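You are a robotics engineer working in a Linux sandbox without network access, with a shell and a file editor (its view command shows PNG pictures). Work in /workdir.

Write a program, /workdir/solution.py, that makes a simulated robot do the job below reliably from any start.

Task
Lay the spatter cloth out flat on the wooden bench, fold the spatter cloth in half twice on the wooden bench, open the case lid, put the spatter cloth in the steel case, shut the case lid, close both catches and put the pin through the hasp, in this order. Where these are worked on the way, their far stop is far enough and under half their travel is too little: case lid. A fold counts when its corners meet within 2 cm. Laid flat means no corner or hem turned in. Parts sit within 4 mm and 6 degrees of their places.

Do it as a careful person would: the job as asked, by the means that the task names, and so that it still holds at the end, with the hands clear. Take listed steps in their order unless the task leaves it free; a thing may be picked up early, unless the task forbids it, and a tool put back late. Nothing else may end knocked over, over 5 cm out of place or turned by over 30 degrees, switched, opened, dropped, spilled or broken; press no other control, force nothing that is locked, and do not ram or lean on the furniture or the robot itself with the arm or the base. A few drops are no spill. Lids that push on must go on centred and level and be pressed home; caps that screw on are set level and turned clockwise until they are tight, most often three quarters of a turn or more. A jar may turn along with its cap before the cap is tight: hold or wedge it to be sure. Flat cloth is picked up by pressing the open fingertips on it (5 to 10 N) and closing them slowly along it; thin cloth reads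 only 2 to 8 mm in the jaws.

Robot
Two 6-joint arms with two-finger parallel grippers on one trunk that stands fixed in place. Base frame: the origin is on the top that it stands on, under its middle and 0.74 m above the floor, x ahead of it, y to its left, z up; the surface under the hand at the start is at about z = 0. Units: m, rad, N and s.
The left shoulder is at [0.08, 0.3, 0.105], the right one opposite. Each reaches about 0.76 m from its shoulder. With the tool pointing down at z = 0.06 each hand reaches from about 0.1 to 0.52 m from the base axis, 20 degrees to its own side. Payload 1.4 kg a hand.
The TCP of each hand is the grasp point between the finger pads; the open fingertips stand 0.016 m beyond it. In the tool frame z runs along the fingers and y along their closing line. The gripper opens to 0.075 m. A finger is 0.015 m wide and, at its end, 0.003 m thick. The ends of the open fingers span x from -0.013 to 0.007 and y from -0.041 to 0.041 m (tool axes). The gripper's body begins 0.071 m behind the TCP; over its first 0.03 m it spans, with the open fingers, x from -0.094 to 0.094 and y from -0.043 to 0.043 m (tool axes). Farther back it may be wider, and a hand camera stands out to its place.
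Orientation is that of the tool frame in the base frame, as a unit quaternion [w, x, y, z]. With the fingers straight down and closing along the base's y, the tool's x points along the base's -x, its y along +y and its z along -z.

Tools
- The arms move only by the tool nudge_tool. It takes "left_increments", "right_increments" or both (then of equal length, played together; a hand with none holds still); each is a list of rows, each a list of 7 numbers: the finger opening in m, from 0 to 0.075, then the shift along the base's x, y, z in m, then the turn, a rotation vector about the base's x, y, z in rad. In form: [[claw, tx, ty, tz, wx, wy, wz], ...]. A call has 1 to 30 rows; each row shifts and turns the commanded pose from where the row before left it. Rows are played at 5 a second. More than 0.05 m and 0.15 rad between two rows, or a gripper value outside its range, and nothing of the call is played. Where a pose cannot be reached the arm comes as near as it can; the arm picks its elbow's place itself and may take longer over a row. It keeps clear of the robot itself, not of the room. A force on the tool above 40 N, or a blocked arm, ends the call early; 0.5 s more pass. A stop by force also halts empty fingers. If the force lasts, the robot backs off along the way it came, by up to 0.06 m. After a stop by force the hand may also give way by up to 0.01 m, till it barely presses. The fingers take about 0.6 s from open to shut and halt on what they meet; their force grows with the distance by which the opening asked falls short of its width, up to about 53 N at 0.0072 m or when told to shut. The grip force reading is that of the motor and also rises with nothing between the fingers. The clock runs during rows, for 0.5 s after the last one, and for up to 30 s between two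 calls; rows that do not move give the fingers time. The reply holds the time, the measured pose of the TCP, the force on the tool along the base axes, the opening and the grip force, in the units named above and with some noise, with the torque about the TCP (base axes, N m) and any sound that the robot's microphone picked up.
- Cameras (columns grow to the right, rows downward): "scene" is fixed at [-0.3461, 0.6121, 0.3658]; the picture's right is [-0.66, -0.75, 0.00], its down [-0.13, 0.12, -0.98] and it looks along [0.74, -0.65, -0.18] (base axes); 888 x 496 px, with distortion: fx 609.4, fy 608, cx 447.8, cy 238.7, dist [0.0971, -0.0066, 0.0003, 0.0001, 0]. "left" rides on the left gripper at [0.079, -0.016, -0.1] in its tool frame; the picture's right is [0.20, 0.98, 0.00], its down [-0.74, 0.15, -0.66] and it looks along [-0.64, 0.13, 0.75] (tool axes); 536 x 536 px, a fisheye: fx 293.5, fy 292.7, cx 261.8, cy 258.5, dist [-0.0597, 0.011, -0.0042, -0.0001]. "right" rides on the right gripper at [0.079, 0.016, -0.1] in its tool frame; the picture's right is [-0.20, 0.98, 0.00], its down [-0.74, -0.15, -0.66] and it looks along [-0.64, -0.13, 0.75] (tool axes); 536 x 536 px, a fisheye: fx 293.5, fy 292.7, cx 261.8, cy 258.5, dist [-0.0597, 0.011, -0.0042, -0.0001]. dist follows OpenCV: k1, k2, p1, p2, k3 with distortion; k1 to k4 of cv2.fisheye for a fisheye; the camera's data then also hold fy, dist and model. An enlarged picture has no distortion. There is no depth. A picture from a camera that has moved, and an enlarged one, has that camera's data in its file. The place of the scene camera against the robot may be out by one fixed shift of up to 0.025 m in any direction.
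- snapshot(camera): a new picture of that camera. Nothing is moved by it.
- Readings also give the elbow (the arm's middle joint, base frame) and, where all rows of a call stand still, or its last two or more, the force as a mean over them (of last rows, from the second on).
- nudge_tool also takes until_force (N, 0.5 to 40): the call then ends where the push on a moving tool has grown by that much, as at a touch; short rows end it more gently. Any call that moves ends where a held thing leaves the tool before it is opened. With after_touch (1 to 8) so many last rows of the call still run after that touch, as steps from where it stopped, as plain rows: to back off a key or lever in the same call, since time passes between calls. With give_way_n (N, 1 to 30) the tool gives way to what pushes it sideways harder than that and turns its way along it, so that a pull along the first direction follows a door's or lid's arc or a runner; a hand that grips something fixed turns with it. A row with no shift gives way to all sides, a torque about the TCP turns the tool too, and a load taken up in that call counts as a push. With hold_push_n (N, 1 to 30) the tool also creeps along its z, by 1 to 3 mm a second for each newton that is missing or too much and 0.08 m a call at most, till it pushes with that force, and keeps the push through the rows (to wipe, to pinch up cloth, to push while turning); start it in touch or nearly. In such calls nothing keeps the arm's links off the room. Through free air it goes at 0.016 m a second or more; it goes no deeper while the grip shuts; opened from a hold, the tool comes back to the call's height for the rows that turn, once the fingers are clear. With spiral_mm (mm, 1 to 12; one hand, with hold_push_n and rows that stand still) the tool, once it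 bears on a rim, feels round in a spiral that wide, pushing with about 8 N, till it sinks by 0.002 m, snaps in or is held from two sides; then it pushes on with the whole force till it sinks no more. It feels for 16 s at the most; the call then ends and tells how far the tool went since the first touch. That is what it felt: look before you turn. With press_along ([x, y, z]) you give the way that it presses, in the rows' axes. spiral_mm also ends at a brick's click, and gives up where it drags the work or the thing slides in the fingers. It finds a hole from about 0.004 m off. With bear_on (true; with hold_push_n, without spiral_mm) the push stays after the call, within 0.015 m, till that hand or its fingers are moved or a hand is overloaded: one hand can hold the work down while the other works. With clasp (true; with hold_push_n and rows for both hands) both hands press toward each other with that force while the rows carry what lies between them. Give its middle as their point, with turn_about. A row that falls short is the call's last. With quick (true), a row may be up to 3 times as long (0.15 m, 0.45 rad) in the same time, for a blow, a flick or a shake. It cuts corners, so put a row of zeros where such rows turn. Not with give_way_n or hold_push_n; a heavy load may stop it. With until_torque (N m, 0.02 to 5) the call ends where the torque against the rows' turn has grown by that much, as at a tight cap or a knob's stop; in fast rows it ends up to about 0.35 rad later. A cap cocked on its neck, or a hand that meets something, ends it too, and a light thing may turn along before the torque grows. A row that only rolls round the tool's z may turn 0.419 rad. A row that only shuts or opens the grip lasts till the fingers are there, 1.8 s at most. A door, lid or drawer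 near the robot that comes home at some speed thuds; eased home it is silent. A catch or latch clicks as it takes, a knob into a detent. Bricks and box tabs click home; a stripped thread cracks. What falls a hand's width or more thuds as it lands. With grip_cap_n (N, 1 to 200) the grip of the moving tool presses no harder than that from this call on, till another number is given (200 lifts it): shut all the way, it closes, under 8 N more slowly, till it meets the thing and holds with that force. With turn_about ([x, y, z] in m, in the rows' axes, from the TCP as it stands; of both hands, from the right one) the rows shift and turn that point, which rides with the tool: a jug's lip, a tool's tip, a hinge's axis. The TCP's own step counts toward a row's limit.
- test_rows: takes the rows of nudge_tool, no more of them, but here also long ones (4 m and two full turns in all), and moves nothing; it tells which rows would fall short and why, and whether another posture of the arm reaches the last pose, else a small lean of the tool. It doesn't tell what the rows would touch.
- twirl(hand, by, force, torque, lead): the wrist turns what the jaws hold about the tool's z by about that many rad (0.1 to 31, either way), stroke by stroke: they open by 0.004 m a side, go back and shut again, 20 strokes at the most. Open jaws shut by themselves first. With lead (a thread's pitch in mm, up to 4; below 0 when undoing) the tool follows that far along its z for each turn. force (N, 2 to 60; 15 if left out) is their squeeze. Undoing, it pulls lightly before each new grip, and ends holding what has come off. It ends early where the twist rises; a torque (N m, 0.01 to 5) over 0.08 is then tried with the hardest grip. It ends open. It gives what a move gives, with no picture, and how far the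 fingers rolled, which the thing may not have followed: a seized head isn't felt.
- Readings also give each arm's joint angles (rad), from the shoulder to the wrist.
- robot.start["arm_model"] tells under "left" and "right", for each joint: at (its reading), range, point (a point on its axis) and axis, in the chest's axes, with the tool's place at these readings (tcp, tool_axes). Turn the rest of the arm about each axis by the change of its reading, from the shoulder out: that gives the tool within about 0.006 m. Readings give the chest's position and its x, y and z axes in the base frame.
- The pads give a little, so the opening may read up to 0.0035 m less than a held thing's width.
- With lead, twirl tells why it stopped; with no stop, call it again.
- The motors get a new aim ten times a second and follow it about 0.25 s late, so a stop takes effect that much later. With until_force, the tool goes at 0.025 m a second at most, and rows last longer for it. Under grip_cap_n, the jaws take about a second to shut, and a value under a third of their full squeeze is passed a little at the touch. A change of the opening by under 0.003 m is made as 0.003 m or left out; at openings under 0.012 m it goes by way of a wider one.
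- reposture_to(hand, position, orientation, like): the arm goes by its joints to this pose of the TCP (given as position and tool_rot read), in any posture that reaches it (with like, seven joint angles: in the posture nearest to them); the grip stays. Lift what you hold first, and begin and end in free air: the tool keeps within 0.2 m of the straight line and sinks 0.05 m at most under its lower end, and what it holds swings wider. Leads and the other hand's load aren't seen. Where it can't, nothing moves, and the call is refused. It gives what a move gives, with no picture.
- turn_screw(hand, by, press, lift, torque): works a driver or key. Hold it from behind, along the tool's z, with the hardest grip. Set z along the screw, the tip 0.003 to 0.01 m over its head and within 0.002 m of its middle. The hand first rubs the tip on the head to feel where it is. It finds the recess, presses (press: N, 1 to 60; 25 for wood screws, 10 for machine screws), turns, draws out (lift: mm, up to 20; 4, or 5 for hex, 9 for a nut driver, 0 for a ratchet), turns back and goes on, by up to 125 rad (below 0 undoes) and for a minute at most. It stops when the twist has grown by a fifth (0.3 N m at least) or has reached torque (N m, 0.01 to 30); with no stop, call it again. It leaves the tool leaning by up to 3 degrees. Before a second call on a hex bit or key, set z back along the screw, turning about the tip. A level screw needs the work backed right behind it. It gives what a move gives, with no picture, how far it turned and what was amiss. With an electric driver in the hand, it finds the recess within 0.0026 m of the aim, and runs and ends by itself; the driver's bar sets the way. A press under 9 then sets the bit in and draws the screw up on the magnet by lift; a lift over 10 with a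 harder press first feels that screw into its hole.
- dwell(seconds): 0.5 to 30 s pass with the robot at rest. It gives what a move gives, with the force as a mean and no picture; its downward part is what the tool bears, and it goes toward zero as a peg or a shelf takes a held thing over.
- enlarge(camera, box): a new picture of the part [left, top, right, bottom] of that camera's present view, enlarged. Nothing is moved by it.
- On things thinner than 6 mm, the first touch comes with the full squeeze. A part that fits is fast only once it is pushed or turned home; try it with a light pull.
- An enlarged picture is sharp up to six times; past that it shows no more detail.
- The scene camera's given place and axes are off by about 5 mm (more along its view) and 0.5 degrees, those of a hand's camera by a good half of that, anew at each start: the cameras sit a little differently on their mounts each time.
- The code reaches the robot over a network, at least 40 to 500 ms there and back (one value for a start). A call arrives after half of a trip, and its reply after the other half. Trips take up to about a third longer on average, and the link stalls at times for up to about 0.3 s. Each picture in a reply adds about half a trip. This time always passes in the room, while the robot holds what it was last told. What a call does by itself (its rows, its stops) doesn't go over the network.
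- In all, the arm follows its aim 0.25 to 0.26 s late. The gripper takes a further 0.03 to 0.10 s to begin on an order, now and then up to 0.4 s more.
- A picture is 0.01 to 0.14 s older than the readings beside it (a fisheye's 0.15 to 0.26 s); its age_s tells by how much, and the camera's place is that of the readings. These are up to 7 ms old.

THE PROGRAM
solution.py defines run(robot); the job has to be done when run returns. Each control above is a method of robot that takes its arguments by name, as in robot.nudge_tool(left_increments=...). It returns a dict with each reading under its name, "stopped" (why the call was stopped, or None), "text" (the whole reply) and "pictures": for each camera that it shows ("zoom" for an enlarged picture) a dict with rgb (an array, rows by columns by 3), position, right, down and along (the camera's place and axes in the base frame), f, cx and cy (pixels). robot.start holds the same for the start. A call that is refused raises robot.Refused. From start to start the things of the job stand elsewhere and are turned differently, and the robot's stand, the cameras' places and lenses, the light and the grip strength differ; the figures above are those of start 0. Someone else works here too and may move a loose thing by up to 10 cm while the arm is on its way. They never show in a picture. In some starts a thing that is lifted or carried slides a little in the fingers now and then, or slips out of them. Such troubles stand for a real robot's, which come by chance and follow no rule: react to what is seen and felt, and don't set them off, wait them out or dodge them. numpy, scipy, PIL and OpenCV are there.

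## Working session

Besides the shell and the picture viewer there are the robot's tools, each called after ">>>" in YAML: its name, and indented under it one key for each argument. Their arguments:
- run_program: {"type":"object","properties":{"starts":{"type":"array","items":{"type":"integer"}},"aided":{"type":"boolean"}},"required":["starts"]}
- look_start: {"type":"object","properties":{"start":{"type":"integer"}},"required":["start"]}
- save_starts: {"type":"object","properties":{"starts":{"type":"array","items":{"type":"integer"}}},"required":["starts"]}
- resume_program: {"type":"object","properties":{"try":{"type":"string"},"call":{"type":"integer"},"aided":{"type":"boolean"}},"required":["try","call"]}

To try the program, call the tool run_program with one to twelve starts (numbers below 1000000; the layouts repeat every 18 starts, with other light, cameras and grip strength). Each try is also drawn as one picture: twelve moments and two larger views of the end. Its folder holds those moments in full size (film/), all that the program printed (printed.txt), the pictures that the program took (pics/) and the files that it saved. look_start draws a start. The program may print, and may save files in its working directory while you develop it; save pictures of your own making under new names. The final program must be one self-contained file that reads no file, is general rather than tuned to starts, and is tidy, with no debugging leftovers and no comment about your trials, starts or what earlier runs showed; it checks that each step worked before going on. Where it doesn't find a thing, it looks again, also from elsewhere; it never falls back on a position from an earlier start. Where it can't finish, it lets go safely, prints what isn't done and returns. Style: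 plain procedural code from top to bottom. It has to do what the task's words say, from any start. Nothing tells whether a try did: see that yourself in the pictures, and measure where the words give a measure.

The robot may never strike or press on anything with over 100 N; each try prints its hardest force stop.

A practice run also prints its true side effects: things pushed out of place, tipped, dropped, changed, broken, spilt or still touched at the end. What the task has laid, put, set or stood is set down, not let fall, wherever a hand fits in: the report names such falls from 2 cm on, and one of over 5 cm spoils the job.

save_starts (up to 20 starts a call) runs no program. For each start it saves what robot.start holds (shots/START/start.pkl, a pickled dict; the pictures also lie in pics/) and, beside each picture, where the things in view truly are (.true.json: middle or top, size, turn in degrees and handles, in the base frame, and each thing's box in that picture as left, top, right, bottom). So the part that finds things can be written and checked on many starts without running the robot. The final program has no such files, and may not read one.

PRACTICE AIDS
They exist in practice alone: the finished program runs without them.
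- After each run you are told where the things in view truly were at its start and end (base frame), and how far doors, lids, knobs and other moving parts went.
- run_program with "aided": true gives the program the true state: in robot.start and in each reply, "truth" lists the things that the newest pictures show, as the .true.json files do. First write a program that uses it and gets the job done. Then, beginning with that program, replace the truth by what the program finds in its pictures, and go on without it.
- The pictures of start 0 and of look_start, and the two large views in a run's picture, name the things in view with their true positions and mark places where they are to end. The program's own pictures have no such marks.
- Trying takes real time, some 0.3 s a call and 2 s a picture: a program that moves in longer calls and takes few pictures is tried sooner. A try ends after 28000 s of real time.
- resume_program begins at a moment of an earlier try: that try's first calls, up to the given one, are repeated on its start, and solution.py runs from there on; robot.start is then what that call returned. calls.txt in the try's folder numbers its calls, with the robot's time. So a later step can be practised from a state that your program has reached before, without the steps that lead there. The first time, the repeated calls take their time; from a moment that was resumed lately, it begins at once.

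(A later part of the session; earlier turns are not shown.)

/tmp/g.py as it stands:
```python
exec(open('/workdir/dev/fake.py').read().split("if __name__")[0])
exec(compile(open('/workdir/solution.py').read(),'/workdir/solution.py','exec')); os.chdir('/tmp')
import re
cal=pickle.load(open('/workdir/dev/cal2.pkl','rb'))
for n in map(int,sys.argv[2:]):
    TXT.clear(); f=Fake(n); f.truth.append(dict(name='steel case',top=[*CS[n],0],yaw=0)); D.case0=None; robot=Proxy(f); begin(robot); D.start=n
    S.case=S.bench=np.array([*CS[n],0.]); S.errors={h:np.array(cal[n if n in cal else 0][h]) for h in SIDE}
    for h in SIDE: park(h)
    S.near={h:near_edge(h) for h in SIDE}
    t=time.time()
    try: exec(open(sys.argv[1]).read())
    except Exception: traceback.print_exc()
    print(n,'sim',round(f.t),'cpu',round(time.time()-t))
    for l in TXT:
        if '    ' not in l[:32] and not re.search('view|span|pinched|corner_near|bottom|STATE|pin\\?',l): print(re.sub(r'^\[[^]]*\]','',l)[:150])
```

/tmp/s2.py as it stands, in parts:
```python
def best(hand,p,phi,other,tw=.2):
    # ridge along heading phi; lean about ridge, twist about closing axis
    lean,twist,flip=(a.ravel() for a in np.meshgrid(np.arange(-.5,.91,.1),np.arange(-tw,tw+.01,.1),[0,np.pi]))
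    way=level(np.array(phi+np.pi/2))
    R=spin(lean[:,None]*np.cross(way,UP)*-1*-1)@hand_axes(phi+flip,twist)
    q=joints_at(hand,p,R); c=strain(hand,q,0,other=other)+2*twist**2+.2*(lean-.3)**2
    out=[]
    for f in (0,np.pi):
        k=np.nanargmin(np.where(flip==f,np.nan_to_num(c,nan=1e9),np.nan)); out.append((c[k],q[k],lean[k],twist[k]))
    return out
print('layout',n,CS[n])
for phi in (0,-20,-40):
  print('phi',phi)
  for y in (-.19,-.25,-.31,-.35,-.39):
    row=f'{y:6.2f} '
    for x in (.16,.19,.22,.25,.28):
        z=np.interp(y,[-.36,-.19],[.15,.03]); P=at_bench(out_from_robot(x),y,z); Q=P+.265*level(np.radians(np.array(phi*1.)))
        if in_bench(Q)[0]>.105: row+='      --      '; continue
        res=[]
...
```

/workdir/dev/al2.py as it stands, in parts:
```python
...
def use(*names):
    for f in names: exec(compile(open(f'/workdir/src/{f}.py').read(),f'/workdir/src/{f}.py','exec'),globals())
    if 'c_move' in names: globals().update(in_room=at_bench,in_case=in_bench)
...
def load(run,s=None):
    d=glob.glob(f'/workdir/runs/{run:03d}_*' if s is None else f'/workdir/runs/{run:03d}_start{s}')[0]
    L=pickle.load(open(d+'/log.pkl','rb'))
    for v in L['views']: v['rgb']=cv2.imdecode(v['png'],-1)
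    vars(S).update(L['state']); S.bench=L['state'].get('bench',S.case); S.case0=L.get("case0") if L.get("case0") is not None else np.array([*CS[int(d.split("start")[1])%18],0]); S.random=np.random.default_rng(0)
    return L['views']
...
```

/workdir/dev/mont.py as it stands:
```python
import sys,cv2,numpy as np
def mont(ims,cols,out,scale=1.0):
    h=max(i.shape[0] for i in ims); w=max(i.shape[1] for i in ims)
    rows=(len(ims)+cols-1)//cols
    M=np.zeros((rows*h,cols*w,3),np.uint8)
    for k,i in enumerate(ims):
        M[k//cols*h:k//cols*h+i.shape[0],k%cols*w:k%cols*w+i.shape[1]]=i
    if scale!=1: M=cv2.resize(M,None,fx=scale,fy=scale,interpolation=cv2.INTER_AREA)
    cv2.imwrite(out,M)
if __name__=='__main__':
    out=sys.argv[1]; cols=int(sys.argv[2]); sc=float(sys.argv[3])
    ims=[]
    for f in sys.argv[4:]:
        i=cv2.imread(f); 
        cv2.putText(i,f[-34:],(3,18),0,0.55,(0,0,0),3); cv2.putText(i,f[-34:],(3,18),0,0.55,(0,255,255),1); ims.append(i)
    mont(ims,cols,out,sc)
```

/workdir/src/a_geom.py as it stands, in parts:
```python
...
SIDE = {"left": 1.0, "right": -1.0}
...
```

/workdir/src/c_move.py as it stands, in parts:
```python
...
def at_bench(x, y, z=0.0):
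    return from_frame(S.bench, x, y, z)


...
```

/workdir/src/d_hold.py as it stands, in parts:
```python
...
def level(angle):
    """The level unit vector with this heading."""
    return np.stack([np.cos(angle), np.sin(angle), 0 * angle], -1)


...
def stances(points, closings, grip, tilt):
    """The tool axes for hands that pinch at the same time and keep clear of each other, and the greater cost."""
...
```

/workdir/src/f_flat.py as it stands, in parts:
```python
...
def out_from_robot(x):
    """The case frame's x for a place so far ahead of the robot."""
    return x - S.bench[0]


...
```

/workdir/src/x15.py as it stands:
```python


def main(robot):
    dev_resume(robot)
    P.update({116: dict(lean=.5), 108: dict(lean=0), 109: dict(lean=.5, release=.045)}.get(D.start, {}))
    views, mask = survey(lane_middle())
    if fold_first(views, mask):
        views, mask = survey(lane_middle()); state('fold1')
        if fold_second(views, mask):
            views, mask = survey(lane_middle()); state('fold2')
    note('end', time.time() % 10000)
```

```bash
cd /workdir && sed -i 's/np.cross(way,UP)\*-1\*-1/np.cross(UP,way)/; s/np.arange(-.5,.91,.1)/np.arange(-.3,1.21,.1)/; s/for x in (.16,.19,.22,.25,.28)/for x in (.14,.16,.19,.22,.25)/; s/>.105: row/>.108: row/; s/for phi in (0,-20,-40)/for phi in (10,0,-15,-30)/; s/for y in (-.19,-.25,-.31,-.35,-.39)/for y in (-.19,-.31,-.35,-.39)/' /tmp/s2.py && python3 /tmp/g.py /tmp/s2.py 7 3 1 10
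```

```text
layout 7 (0.42, 0.045)
phi 10
 -0.19   7.8 00  0.3   7.8 00  0.3   7.8 00  0.3  37.9 00  0.4   9.1 00  0.3 
 -0.31  24.2 10  1.2   4.1 10  1.1  42.3 10  1.1  62.1 00  0.8  78.0 00  0.8 
 -0.35  99.0 00  1.2  38.0 10  1.1  36.2 10  1.2  57.1 00  1.0  99.0 10  1.2 
 -0.39  99.0 00  1.2  99.0 10  1.1  99.0 00  1.2  99.0 00  1.2  99.0 10  1.2 
phi 0
 -0.19   0.0 10  0.4   0.0 10  0.4   0.0 10  0.4   0.1 00  0.4   0.5 00  0.3 
 -0.31   1.7 00  0.6   0.1 00  0.6   0.2 00  0.6   0.2 00  0.6   0.2 00  0.7 
 -0.35  15.1 00  1.2  11.5 00  0.8   0.2 00  0.8   2.0 00  0.9  99.0 11  1.2 
 -0.39  19.4 00  1.2  13.9 00  1.2  10.6 00  1.1  58.4 00  1.2  99.0 00  1.2 
phi -15
 -0.19   0.0 00  0.3   0.0 00  0.3   0.0 00  0.3   0.0 00  0.3   0.1 00  0.3 
 -0.31   0.0 00  0.6   0.0 00  0.7   0.0 00  0.7   0.1 00  0.8   0.1 00  0.8 
 -0.35   4.5 00  1.2   0.1 00  0.8   0.1 00  0.9   0.2 00  0.9  15.0 00  1.0 
 -0.39   0.6 00  1.2   0.2 00  1.1   0.1 00  1.1  11.4 00  1.1  99.0 01  1.2 
phi -30
 -0.19   0.0 00  0.3   0.0 00  0.3   0.0 00  0.3   0.0 00  0.3   0.0 00  0.3 
 -0.31   0.1 00  0.8   0.1 00  0.7   0.1 00  0.8   0.1 00  0.9   0.1 00  1.0 
 -0.35   1.5 00  1.2   0.1 00  1.0   0.1 00  1.0   0.1 00  1.1   0.2 00  1.2 
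 -0.39   0.8 00  1.2   0.2 00  1.2   0.2 10  1.2   0.9 00  1.2  80.2 10  1.2 
7 sim 5 cpu 4
layout 3 (0.37, 0.045)
phi 10
 -0.19   7.6 00  0.3  20.4 00  0.3  36.4 10  0.4       --            --      
 -0.31  86.6 10  1.2  17.7 10  1.2  23.4 10  1.2       --            --      
 -0.35  99.0 00  0.7  99.0 00  1.1  74.4 10  1.2       --            --      
 -0.39  99.0 10  0.9  99.0 10  0.9  99.0 00  1.2       --            --      
phi 0
 -0.19   0.0 00  0.4   0.0 10  0.3   0.1 00  0.3       --            --      
 -0.31  40.7 10  1.2   7.3 10  1.2   0.9 10  1.1       --            --      
 -0.35  99.0 00  0.8  99.0 10  1.2  11.5 10  1.2       --            --      
 -0.39  99.0 00  1.2  99.0 00  1.2  78.2 00  1.2       --            --      
phi -15
 -0.19   0.0 00  0.4   0.0 00  0.4   0.1 00  0.3   2.7 00  0.3       --      
 -0.31   0.2 00  1.1   0.2 00  0.6   0.1 00  0.7   0.1 00  0.7       --      
 -0.35  87.1 00  0.9  12.5 00  1.0   0.2 00  0.9   3.4 10  1.2       --      
 -0.39  53.0 00  1.1   7.5 00  1.2   6.5 00  1.2  99.0 00  1.2       --      
phi -30
 -0.19   0.0 00  0.4   0.0 00  0.4   0.0 00  0.3   0.0 00  0.3       --      
 -0.31   0.5 00  1.2   0.1 00  0.8   0.1 00  0.8   0.1 00  0.8       --      
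 -0.35  91.3 00  1.2   9.9 00  1.1   0.1 00  1.0   0.2 00  1.1       --      
 -0.39  41.7 00  1.2   3.2 00  1.2   1.1 00  1.2  16.7 00  1.2       --      
3 sim 4 cpu 3
layout 1 (0.32, 0.095)
phi 10
 -0.19  30.6 00  0.3   1.1 10  0.3       --            --            --      
 -0.31  14.7 10  0.7   0.5 10  0.6       --            --            --      
 -0.35  62.7 10  1.2  16.2 10  1.2       --            --            --      
 -0.39  99.0 10  1.2  99.0 10  1.2       --            --            --      
phi 0
 -0.19   0.1 00  0.3   3.1 00  0.3       --            --            --      
 -0.31   1.6 10  0.5   4.3 10  0.5       --            --            --      
 -0.35  23.2 10  1.2   3.9 10  1.2       --            --            --      
 -0.39  99.0 00  0.7  99.0 10  1.2       --            --            --      
phi -15
 -0.19   0.0 00  0.3   0.1 00  0.3       --            --            --      
 -0.31   0.0 10  0.7   0.1 10  0.7       --            --            --      
 -0.35   0.4 00  1.2   0.1 00  0.7       --            --            --      
 -0.39  54.4 00  0.9   5.4 00  1.0       --            --            --      
phi -30
 -0.19   0.0 00  0.3   0.0 00  0.3   0.1 00  0.3       --            --      
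 -0.31   0.0 00  0.5   0.0 00  0.6   0.1 00  0.5       --            --      
 -0.35   0.1 00  0.8   0.1 00  0.8   0.1 00  0.8       --            --      
 -0.39  48.8 00  1.2   2.0 00  1.1   0.1 00  1.0       --            --      
1 sim 4 cpu 2
layout 10 (0.42, 0.095)
phi 10
 -0.19   8.2 00  0.3   8.2 00  0.3   8.2 00  0.3  37.3 00  0.4  15.1 00  0.4 
 -0.31   7.7 10  0.5   4.7 10  0.6  16.5 10  0.6  99.0 10  0.9  99.0 01  1.2 
 -0.35  51.0 10  0.9  22.9 10  0.8  99.0 10  1.2  99.0 10  1.0  99.0 11  1.2 
 -0.39  44.6 10  1.2  22.4 10  1.2  28.5 10  1.2  99.0 10  1.2  99.0 11  0.8 
phi 0
 -0.19   0.0 00  0.3   0.0 10  0.3   0.0 10  0.3   0.1 00  0.3   0.8 00  0.3 
 -0.31   0.6 00  0.5   1.3 00  0.5   4.6 00  0.5   0.2 00  0.6  22.2 00  0.6 
 -0.35   3.4 00  0.7   4.2 00  0.7   6.4 00  0.7  19.0 00  0.7  99.0 11  1.2 
 -0.39  22.7 10  1.2  24.8 10  1.0   8.5 00  0.9  99.0 10  1.2  99.0 11  1.2 
phi -15
 -0.19   0.0 00  0.3   0.0 00  0.3   0.0 00  0.3   0.0 00  0.3   0.1 00  0.3 
 -0.31   0.0 00  0.5   0.1 00  0.5   0.1 00  0.5   0.1 00  0.6   0.2 00  0.7 
 -0.35   0.1 00  0.7   0.1 00  0.7   0.1 00  0.8   0.4 00  0.8  48.2 00  0.8 
 -0.39   0.5 00  1.2   0.1 00  0.8   0.7 00  0.8  16.3 00  0.9  99.0 11  1.2 
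phi -30
 -0.19   0.0 00  0.3   0.0 00  0.3   0.0 00  0.2   0.1 00  0.3   0.1 00  0.4 
 -0.31   0.0 00  0.6   0.0 00  0.6   0.1 00  0.7   0.1 00  0.8   0.1 00  0.8 
 -0.35   0.1 00  0.8   0.1 00  0.8   0.1 00  0.9   0.1 00  0.9   0.2 00  1.0 
 -0.39   0.2 00  0.9   0.1 00  1.0   0.2 00  1.0   0.5 00  1.1  18.6 00  1.2 
10 sim 4 cpu 5
```

```bash
cd /workdir && cat > /tmp/s3.py <<'E'
print('layout',n,CS[n])
for phi,xa in ((0,.14),(-15,.15),(-30,.175)):
  for ya in (-.175,-.2):
    ph=np.radians(np.array(phi*1.)); A=at_bench(out_from_robot(xa),ya); al=level(ph); inn=level(ph-np.pi/2); O=A+.1515*al
    pts={'left':O+.012*inn,'right':O+.138*inn}
    ax,c=stances(pts,dict.fromkeys(SIDE,ph),.05,0)
    print(phi,ya,f'{c:.2f}',*(f"{h[0]} lean {ax[h][:,2]@inn*SIDE[h]:.2f} cam_out {-ax[h][:,0]@inn*SIDE[h]:.1f} yawoff {np.degrees(np.arcsin(ax[h][:,1]@inn)):.0f}" for h in SIDE))
M=at_bench(out_from_robot(.285),-.33); pts={h:M+SIDE[h]*.135*level(np.array(np.pi/2)) for h in SIDE}
ax,c=stances(pts,dict.fromkeys(SIDE,0.),.05,0); print('ridge1',round(c,2),[(ax[h][:,2].round(2),ax[h][:,0].round(1)) for h in SIDE])
E
python3 /tmp/g.py /tmp/s3.py 7 3 1 10 17 0 | grep -v sim; python3 - <<'E'
import json,glob
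CS=[(.37,.095),(.32,.095),(.32,.095),(.37,.045),(.42,.095),(.32,.095),(.42,.095),(.42,.045),(.32,.145),(.37,.095),(.42,.095),(.32,.095),(.42,.045),(.37,.145),(.32,.095),(.32,.095),(.32,.145),(.32,.195)]
for s in range(18):
    p=None
    for f in glob.glob(f'/workdir/shots/{s}/pics/*.true.json'):
        d=json.load(open(f)); d=d if isinstance(d,list) else d.get('things',d)
        for t in d:
            if isinstance(t,dict) and t.get('name')=='locking pin': p=t
    print(s,CS[s],p and (p.get('centre'),round(p['centre'][1]-CS[s][1],3)))
E
```

```text
layout 7 (0.42, 0.045)
0 -0.175 0.71 l lean 0.29 cam_out 1.0 yawoff 5 r lean 0.64 cam_out 0.8 yawoff -0
0 -0.2 0.27 l lean 0.38 cam_out 0.9 yawoff -10 r lean 0.56 cam_out 0.8 yawoff -0
-15 -0.175 1.57 l lean 0.39 cam_out 0.8 yawoff -25 r lean 0.56 cam_out 0.8 yawoff -0
-15 -0.2 0.59 l lean 0.50 cam_out 0.8 yawoff -15 r lean 0.43 cam_out -0.9 yawoff -0
-30 -0.175 9.31 l lean 0.51 cam_out 0.7 yawoff -25 r lean 0.43 cam_out -0.9 yawoff 0
-30 -0.2 1.67 l lean 0.58 cam_out 0.7 yawoff -25 r lean 0.43 cam_out 0.9 yawoff -0
ridge1 0.22 [(array([ 0.03, -0.34, -0.94]), array([-0.1,  0.9, -0.3])), (array([-0. , -0.1, -1. ]), array([ 0. ,  1. , -0.1]))]
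layout 3 (0.37, 0.045)
0 -0.175 0.86 l lean 0.29 cam_out 1.0 yawoff 5 r lean 0.68 cam_out 0.7 yawoff -0
0 -0.2 0.31 l lean 0.34 cam_out 0.9 yawoff 5 r lean 0.64 cam_out 0.8 yawoff -5
-15 -0.175 2.10 l lean 0.37 cam_out 0.9 yawoff -20 r lean 0.48 cam_out -0.9 yawoff 5
-15 -0.2 5.36 l lean 0.39 cam_out 0.8 yawoff -25 r lean 0.43 cam_out -0.9 yawoff -0
-30 -0.175 23.68 l lean 0.43 cam_out -0.9 yawoff -5 r lean 0.43 cam_out -0.9 yawoff 0
-30 -0.2 6.55 l lean 0.60 cam_out -0.8 yawoff -5 r lean 0.39 cam_out 0.9 yawoff -0
ridge1 0.09 [(array([-0.  , -0.3 , -0.96]), array([ 0. ,  1. , -0.3])), (array([-0. , -0.1, -1. ]), array([ 0. ,  1. , -0.1]))]
layout 1 (0.32, 0.095)
0 -0.175 139.91 l lean 0.38 cam_out 0.9 yawoff -15 r lean 0.66 cam_out 0.7 yawoff -15
0 -0.2 2.24 l lean 0.29 cam_out 0.9 yawoff 10 r lean 0.68 cam_out 0.7 yawoff -5
-15 -0.175 4.62 l lean 0.29 cam_out 0.9 yawoff 10 r lean 0.68 cam_out 0.7 yawoff -5
-15 -0.2 2.18 l lean 0.34 cam_out 0.9 yawoff -10 r lean 0.51 cam_out -0.8 yawoff 10
-30 -0.175 0.98 l lean 0.20 cam_out -1.0 yawoff -5 r lean 0.68 cam_out 0.7 yawoff -5
-30 -0.2 0.18 l lean 0.39 cam_out -0.9 yawoff -5 r lean 0.52 cam_out 0.8 yawoff -5
ridge1 0.1 [(array([ 0.01, -0.15, -0.99]), array([-0.1,  1. , -0.1])), (array([-0.  , -0.05, -1.  ]), array([ 0.,  1., -0.]))]
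layout 10 (0.42, 0.095)
0 -0.175 4.30 l lean 0.25 cam_out 1.0 yawoff 5 r lean 0.67 cam_out 0.7 yawoff -10
0 -0.2 0.19 l lean 0.34 cam_out 0.9 yawoff -5 r lean 0.64 cam_out 0.8 yawoff -0
-15 -0.175 0.21 l lean 0.34 cam_out 0.9 yawoff -5 r lean 0.64 cam_out 0.8 yawoff -0
-15 -0.2 0.29 l lean 0.38 cam_out 0.9 yawoff -10 r lean 0.43 cam_out -0.9 yawoff -0
-30 -0.175 1.80 l lean 0.39 cam_out 0.8 yawoff -25 r lean 0.61 cam_out 0.8 yawoff -0
-30 -0.2 1.18 l lean 0.49 cam_out 0.8 yawoff -20 r lean 0.48 cam_out 0.9 yawoff -0
ridge1 0.07 [(array([-0.  , -0.2 , -0.98]), array([ 0. ,  1. , -0.2])), (array([-0. , -0.1, -1. ]), array([ 0. ,  1. , -0.1]))]
layout 17 (0.32, 0.195)
0 -0.175 238.10 l lean 0.19 cam_out 0.9 yawoff -15 r lean 0.67 cam_out -0.7 yawoff 10
0 -0.2 3.32 l lean 0.29 cam_out 1.0 yawoff -5 r lean 0.68 cam_out 0.7 yawoff -0
-15 -0.175 3.37 l lean 0.30 cam_out 1.0 yawoff -0 r lean 0.56 cam_out -0.8 yawoff -0
-15 -0.2 3.67 l lean 0.30 cam_out 1.0 yawoff -0 r lean 0.56 cam_out -0.8 yawoff 5
-30 -0.175 2.84 l lean 0.30 cam_out 1.0 yawoff 0 r lean 0.51 cam_out -0.8 yawoff -10
-30 -0.2 2.05 l lean 0.39 cam_out -0.9 yawoff -0 r lean 0.56 cam_out 0.8 yawoff -0
ridge1 0.07 [(array([-0.  , -0.05, -1.  ]), array([ 0.,  1., -0.])), (array([ 0. ,  0.1, -1. ]), array([-0. , -1. , -0.1]))]
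layout 0 (0.37, 0.095)
0 -0.175 18.98 l lean 0.29 cam_out 1.0 yawoff 5 r lean 0.68 cam_out 0.7 yawoff -5
0 -0.2 1.13 l lean 0.30 cam_out 1.0 yawoff 0 r lean 0.68 cam_out 0.7 yawoff -0
-15 -0.175 2.64 l lean 0.30 cam_out 1.0 yawoff -0 r lean 0.68 cam_out 0.7 yawoff -0
-15 -0.2 1.49 l lean 0.32 cam_out 0.9 yawoff -20 r lean 0.47 cam_out -0.9 yawoff 10
-30 -0.175 1.30 l lean 0.29 cam_out -0.9 yawoff -10 r lean 0.64 cam_out 0.8 yawoff -0
-30 -0.2 0.47 l lean 0.47 cam_out -0.9 yawoff -10 r lean 0.43 cam_out 0.9 yawoff -0
ridge1 0.05 [(array([-0.  , -0.15, -0.99]), array([ 0. ,  1. , -0.1])), (array([-0. , -0.1, -1. ]), array([ 0. ,  1. , -0.1]))]
0 (0.37, 0.095) ([0.114, 0.11, 0.008], 0.015)
1 (0.32, 0.095) ([0.138, 0.087, 0.008], -0.008)
2 (0.32, 0.095) ([0.157, -0.052, 0.008], -0.147)
3 (0.37, 0.045) ([0.133, 0.003, 0.008], -0.042)
4 (0.42, 0.095) ([0.189, 0.137, 0.008], 0.042)
5 (0.32, 0.095) ([0.11, 0.028, 0.008], -0.067)
6 (0.42, 0.095) ([0.229, 0.214, 0.008], 0.119)
7 (0.42, 0.045) ([0.248, 0.154, 0.008], 0.109)
8 (0.32, 0.145) ([0.156, 0.009, 0.008], -0.136)
9 (0.37, 0.095) ([0.316, -0.084, 0.008], -0.179)
10 (0.42, 0.095) None
11 (0.32, 0.095) ([0.121, 0.053, 0.008], -0.042)
12 (0.42, 0.045) ([0.244, 0.079, 0.008], 0.034)
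13 (0.37, 0.145) ([0.31, -0.034, 0.008], -0.179)
14 (0.32, 0.095) ([0.139, 0.125, 0.008], 0.03)
15 (0.32, 0.095) ([0.08, 0.165, 0.008], 0.07)
16 (0.32, 0.145) ([0.174, 0.155, 0.008], 0.01)
17 (0.32, 0.195) ([0.078, 0.104, 0.008], -0.091)
```

```bash
cd /workdir && for r in 022 023 024 025 026; do echo == $r; grep -E "STATE|pinched" runs/${r}_start2/log.txt | cut -c1-220; done; python3 - <<'E'
exec(open('/workdir/dev/al2.py').read()); use('b_calib','c_move','d_hold','e_see')
V=load(26,2)
print([(i,v.get('hand'),v['where'][-1],v.get('tag')) for i,v in enumerate(V)])
E
```

```text
== 022
[11 t=373 w=716] pinched right 0.0021
[30 t=404 w=805] STATE fold2 0.27 0.033 [[-0.051,-0.204,0.004],[-0.054,-0.202,0.001],[-0.046,-0.201,0.006],[-0.05,-0.185,0.003]] pairs mm [5.0,17.0,19.0,9.0,6.0,18.0]
== 023
[11 t=377 w=61] pinched right 0.0021
[30 t=409 w=171] STATE fold2 0.27 0.031 [[-0.05,-0.201,0.003],[-0.052,-0.201,0.001],[-0.055,-0.217,0.009],[-0.054,-0.196,0.008]] pairs mm [3.0,21.0,8.0,18.0,18.0,9.0]
[40 t=425 w=213] pinched right 0.0032
[56 t=447 w=317] STATE mock 0.25 0.041 [[-0.06,-0.296,0.015],[-0.011,-0.357,0.003],[-0.055,-0.321,0.012],[-0.052,-0.292,0.022]] pairs mm [79.0,31.0,11.0,58.0,26.0,79.0]
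== 024
[11 t=371 w=36] pinched right 0.0019
[27 t=396 w=103] STATE fold2 0.3 0.046 [[-0.055,-0.198,0.01],[-0.057,-0.199,0.001],[-0.051,-0.356,0.003],[-0.005,-0.279,0.04]] pairs mm [9.0,97.0,100.0,157.0,158.0,103.0]
[37 t=410 w=143] pinched right 0.0027
[51 t=430 w=206] STATE mock 0.2 0.061 [[-0.006,-0.355,0.001],[0.015,-0.367,0.001],[0.119,-0.416,0.02],[0.022,-0.291,0.037]] pairs mm [24.0,159.0,79.0,117.0,140.0,84.0]
== 025
[7 t=366 w=16] pinched tilt 0.08034 z 0.002738 w 0.05 M [-0.18,0.06,0.01]
[9 t=369 w=22] pinched tilt 0.0618 z 0.00194 w 0.0321 M [-0.06,0.08,0.03]
[11 t=371 w=31] pinched tilt 0.07286 z 0.001922 w 0.0202 M [0.1,0.04,0.01]
[13 t=372 w=38] pinched tilt 0.07509 z 0.002269 w 0.0088 M [0.06,-0.01,0.02]
[15 t=374 w=46] pinched tilt 0.07472 z 0.002512 w 0.0023 M [0.05,0.04,0.06]
[28 t=392 w=85] pinched tilt 0.09542 z 0.00261 w 0.05 M [-0.04,0.24,-0.02]
[30 t=394 w=91] pinched tilt 0.0651 z 0.0009714 w 0.0325 M [-0.03,0.04,-0.05]
[32 t=396 w=98] pinched tilt 0.09323 z 0.00085 w 0.0199 M [-0.03,-0.05,-0.04]
[34 t=397 w=105] pinched tilt 0.101 z 0.003182 w 0.0069 M [-0.18,0.04,-0.07]
[36 t=399 w=113] pinched tilt 0.1151 z 0.00138 w 0.0021 M [-0.08,-0.01,0.0]
[49 t=417 w=152] pinched tilt 0.05591 z 0.002219 w 0.05 M [-0.02,0.27,-0.01]
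[51 t=419 w=161] pinched tilt 0.0565 z 0.001573 w 0.0315 M [-0.05,-0.06,-0.06]
[53 t=421 w=171] pinched tilt 0.06239 z 0.002851 w 0.0193 M [-0.02,0.02,-0.05]
[55 t=423 w=182] pinched tilt 0.07482 z 0.003708 w 0.0088 M [0.04,-0.05,0.01]
[57 t=425 w=190] pinched tilt 0.0778 z 0.002915 w 0.0021 M [-0.05,0.01,-0.01]
== 026
[11 t=373 w=40] pinched right 0.0023
[27 t=396 w=114] STATE fold2 0.27 0.03 [[-0.052,-0.206,0.007],[-0.053,-0.202,0.001],[-0.049,-0.214,0.009],[-0.051,-0.197,0.01]] pairs mm [7.0,17.0,10.0,15.0,9.0,10.0]
[37 t=412 w=163] pinched right 0.0032
[51 t=433 w=233] STATE mock 0.24 0.045 [[-0.064,-0.288,0.001],[-0.056,-0.291,0.001],[-0.076,-0.281,0.017],[-0.065,-0.282,0.001]] pairs mm [9.0,19.0,6.0,27.0,21.0,13.0]
[(0, 'right', 'pinch', None), (1, 'right', 'pinch', None), (2, 'right', 'flip', None), (3, 'right', 'flip', None), (4, 'right', 'flip', None), (5, 'right', 'flip', None), (6, 'right', 'look_over', None), (7, 'right', 'look_over', 'fold2'), (8, 'right', 'pinch', None), (9, 'right', 'pinch', None), (10, None, 'mock', None), (11, 'right', 'mock', None), (12, 'right', 'mock', None), (13, 'right', 'mock', None), (14, 'right', 'mock', None), (15, 'right', 'look_over', 'mock')]
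```

```bash
cd /workdir && python3 dev/v28.py 5 pinch,flip,fold2,mock 26:2 2>&1 | tail -3
```

```text
(no output)
```

View /workdir/dev/a.png

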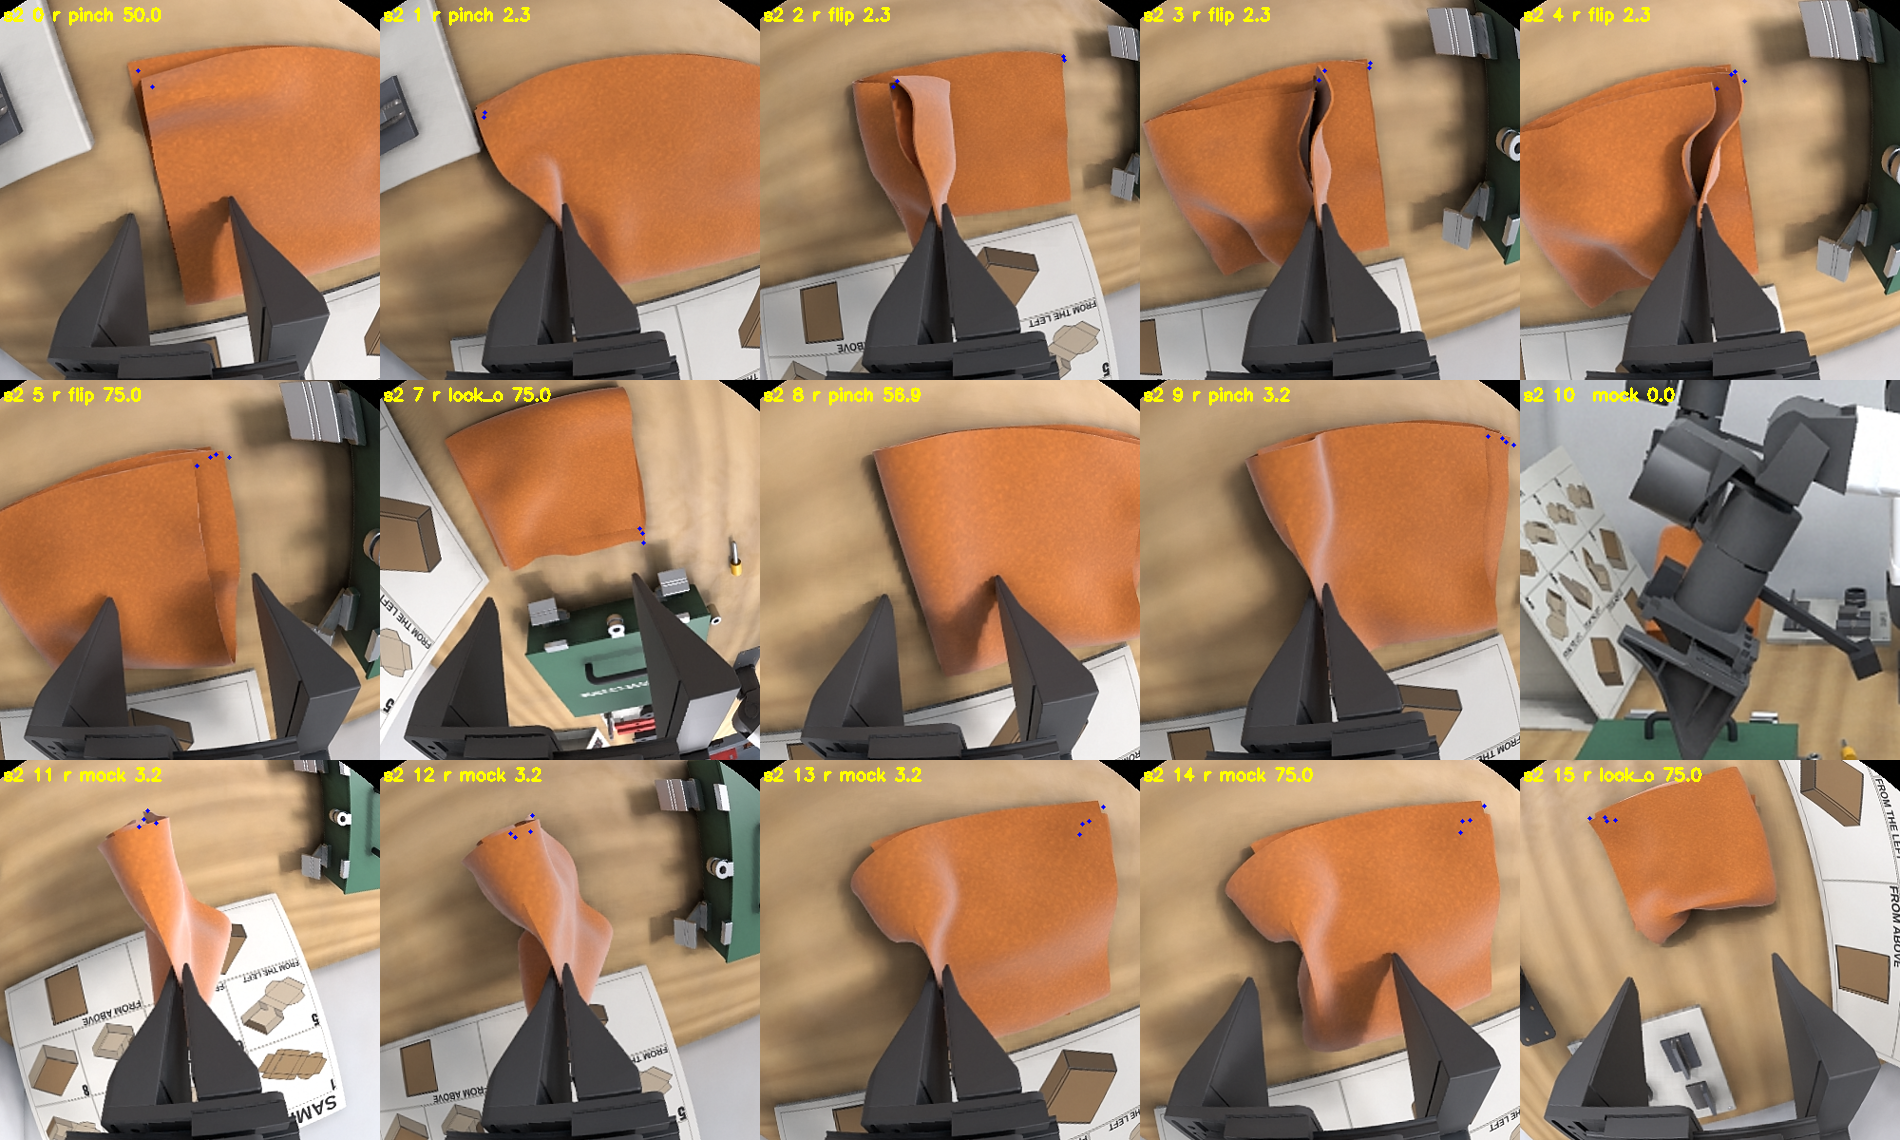

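```bash
cd /workdir && grep -n -A42 "def fold_second" src/old/s028/g_fold.py; grep -n -A22 "def flip" src/old/s026/x15.py src/old/s026/x14.py | head -60; for s in 108 109 111 115 116; do echo == $s; grep -E "STATE fold|take_edge [0-9]|pinched right" runs/028_start$s/log.txt | awk '/STATE fold1/{f=1} f' | cut -c1-60,120-230 | tail -9; done
```

```text
68:def fold_second(views, mask, tilt):
69-    """Take the right end of the strip over onto its left end. False if it was not taken whole."""
70-    box = bundle(mask)[0]
71-    right_end = end_in(views, {"left": box[1], "right": box[2]}, 0.03)[0]
72-    left_end = end_in(views, {"left": box[3], "right": box[0]}, 0.03)[0]
73-    way = into_cloth(right_end)
74-    hem = right_end["left"] * [1, 1, 0] + 0.072 * np.cross(way, UP)
75-    x, y, _ = in_bench(hem)
76-    if x < TRAY_X + 0.015 and y < TRAY_Y + GAP + 0.005:
77-        start = (box[0] + box[3]) * [0.5, 0.5, 0] - 0.07 * way
78-        turn_cloth(start, start + (TRAY_Y + GAP + 0.015 - y) * way, 0)
79-        return False
80-    if not take_edge(hem, way, BITE, tilt):
81-        return False
82-    draw({"right": hem}, way, [(0.07, 0.058)], 0.006, step=0.012)
83-    view = look("right")
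84-    band = hem + np.arange(-0.07, 0.05, 0.002)[:, None, None] * np.cross(way, UP) + np.arange(0, 0.012, 0.002)[:, None] * way
85-    left_behind = sample(view, (orangeness(view) > 0.5) * unhidden(view), band).mean()
86-    note("left behind", left_behind, sample(view, unhidden(view), band).mean())  # dev
87-    if left_behind > 0.6 or not holds("right"):
88-        draw({"right": hem}, way, [(0.025, RELEASE)], 0.004, step=0.012)
89-        let_go(["right"], OPEN)
90-        return False
91-    draw({"right": hem}, way, [(0.11, 0.09), (0.155, 0.105), (0.2, 0.085)], 0.006, step=0.012)
92-    views = [look("right"), look_over("left", square((box[0] + box[3]) / 2, 0.14), distance=0.3)]
93-    left_end, misfit = end_in(views, left_end)
94-    back = into_cloth(left_end)
95-    note("left end", misfit, wrap(heading(-back) - heading(way)), in_bench(left_end["right"]), truth_of(left_end["right"]))  # dev
96-    park("left")
97-    turn_held(["right"], heading(-back) - heading(way))
98-    aim = left_end["right"] * [1, 1, 0] + 0.072 * np.cross(UP, back)
99-    draw({"right": aim}, back, [(0.055, 0.056), (TUCK, RELEASE)], step=0.012)
100-    look("right")  # dev
101-    fingers(["right"], [0.012, OPEN / 2, OPEN, OPEN])
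102-    shift(["right"], 0.02 * UP - 0.05 * tip_pose("right")[1][:, 2], 0.015)
103-    return True
104-
105-
106-def fold_twice():
107-    """Lay the cloth flat and fold it twice, anew from where it is not as it should be."""
108-    for _ in range(4):
109-        views, mask = lay_flat()
110-        for scoop in (False, True, True):
src/old/s026/x14.py:1:def flip(box,from_open=.075,pitch=0,z=.028,opening=.075,out=.048,tilt=.03,bite=.038,gap=.012,k=1.1):
src/old/s026/x14.py-2-    global BITE,GAP
src/old/s026/x14.py-3-    BITE,GAP=bite,gap
src/old/s026/x14.py-4-    n=unit(box[2]-box[1]); mid=box[1]+n*from_open
src/old/s026/x14.py-5-    C={'left':mid-n*.075,'right':mid+n*.075}; way=into_cloth(C)
src/old/s026/x14.py-6-    point=grips_on(C,['right'],(BITE-GAP)/2)
src/old/s026/x14.py-7-    axes,cost=stances(point,heading(way),BITE+GAP,tilt); note('cost',cost)
src/old/s026/x14.py-8-    hover('right',point['right'],axes['right'],BITE+GAP)
src/old/s026/x14.py-9-    if not pinch(point,k*way): return
src/old/s026/x14.py-10-    E=(box[0]+n*from_open)*[1,1,0]; R0=S.held['right']; k=np.cross(UP,way)
src/old/s026/x14.py-11-    for path,a in (([(.235,.055),(.195,.09),(.15,.105)],.3*pitch),([(.10,.085),(.07,.056)],.9*pitch),([(out,z)],pitch)):
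src/old/s026/x14.py-12-        S.held['right']=spin(a*k)@R0; draw({'right':E},-way,path,step=.012); look('right')
src/old/s026/x14.py-13-    fingers(['right'],[.012,opening/2,opening,opening]); look('right')
src/old/s026/x14.py-14-    shift(['right'],-.05*tip_pose('right')[1][:,2]+.02*UP,.015)
src/old/s026/x14.py-15-
src/old/s026/x14.py-16-def mock(kind,box,bite=.038,gap=.012,tilt=.08,push=7,k=1.1):
src/old/s026/x14.py-17-    mid=box.mean(0)*[1,1,0]
src/old/s026/x14.py-18-    if kind=='near': edge=(box[0]+box[1])/2; way=unit(mid-edge*[1,1,0])
src/old/s026/x14.py-19-    if kind=='crease': edge=(box[1]+box[2])/2; way=unit(mid-edge*[1,1,0])
src/old/s026/x14.py-20-    if kind=='far': edge=(box[3]+box[2])/2; way=unit(mid-edge*[1,1,0])
src/old/s026/x14.py-21-    if kind=='corner': edge=box[0]; way=unit(mid-edge*[1,1,0])
src/old/s026/x14.py-22-    if kind=='mid': edge=mid; way=away()
src/old/s026/x14.py-23-    point=edge*[1,1,0]+way*(bite-gap)/2
== 108
[328 t=574 w=1191] STATE fold1 0.51 0.026 [[-0.06,-0.168,0.048,0.003]] pairs mm [9.0,18.0,292.0,307.0,309.0,290.0]
[328 t=574 w=1192] take_edge 1.233 [0.6447,-0.1942,-0.7394]
[340 t=596 w=1244] pinched right 0.0023
[359 t=633 w=1348] STATE fold2 0.25 0.053 [[-0.073,-0.182,0.223,0.006]] pairs mm [3.0,43.0,42.0,75.0,77.0,42.0]
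[390 t=693 w=1436] take_edge 0.003065 [0.0316,0.1359,-0.9902
[401 t=714 w=1497] pinched right 0.0009
[427 t=758 w=1565] take_edge 0.003377 [0.0241,0.0969,-0.995]
[438 t=785 w=1660] pinched right 0.002
== 109
[244 t=505 w=1006] STATE fold1 0.49 0.032 [[-0.049,-0.172,0.445,0.001]] pairs mm [74.0,16.0,277.0,253.0,292.0,238.0]
[244 t=505 w=1007] take_edge 0.02024 [-0.0387,0.0952,-0.9947
[255 t=531 w=1049] pinched right 0.0023
[279 t=583 w=1168] STATE fold2 0.26 0.055 [[-0.038,-0.16,0.0.028]] pairs mm [80.0,44.0,31.0,63.0,72.0,72.0]
[310 t=650 w=1251] take_edge 0.003146 [0.0161,0.1386,-0.9902
[321 t=670 w=1313] pinched right 0.002
== 111
[475 t=853 w=1714] STATE fold1 0.48 0.024 [[-0.098,-0.164,0.466,0.001]] pairs mm [7.0,13.0,302.0,294.0,297.0,300.0]
[475 t=853 w=1715] take_edge 0.3063 [0.2548,0.0624,-0.965]
[487 t=874 w=1760] pinched right 0.0026
[504 t=902 w=1833] STATE fold2 0.26 0.035 [[-0.102,-0.177,0.199,0.026]] pairs mm [13.0,43.0,31.0,42.0,54.0,26.0]
[537 t=954 w=1899] take_edge 0.0009166 [0.0067,0.1394,-0.990
[548 t=971 w=1945] pinched right 0.002
== 115
[278 t=473 w=1030] STATE fold1 0.47 0.034 [[-0.131,-0.178,0.66,0.003]] pairs mm [14.0,22.0,289.0,303.0,310.0,282.0]
[278 t=473 w=1030] take_edge 3.788 [-0.269,-0.0289,-0.9627]
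[288 t=493 w=1076] pinched right 0.003
[308 t=527 w=1166] STATE fold2 0.24 0.048 [[-0.137,-0.188,0.245,0.017]] pairs mm [16.0,42.0,62.0,92.0,103.0,51.0]
[340 t=580 w=1244] take_edge 0.0007327 [0.0166,0.1386,-0.990
[351 t=597 w=1293] pinched right 0.003
== 116
[232 t=396 w=818] STATE fold1 0.49 0.02 [[-0.043,-0.177,0.0077,0.003]] pairs mm [4.0,3.0,300.0,300.0,300.0,300.0]
[232 t=396 w=820] take_edge 0.0005362 [0.0054,0.0897,-0.996]
[243 t=419 w=871] pinched right 0.0027
[264 t=454 w=964] STATE fold2 0.25 0.051 [[-0.066,-0.201,0.0239,0.019]] pairs mm [22.0,29.0,43.0,30.0,30.0,52.0]
```

```bash
cd /workdir && N=8 python3 dev/v28.py 8 fold_second,fold2 28:108 28:109 28:111 28:115 28:116 2>&1 | tail -3
```

```text
(no output)
```

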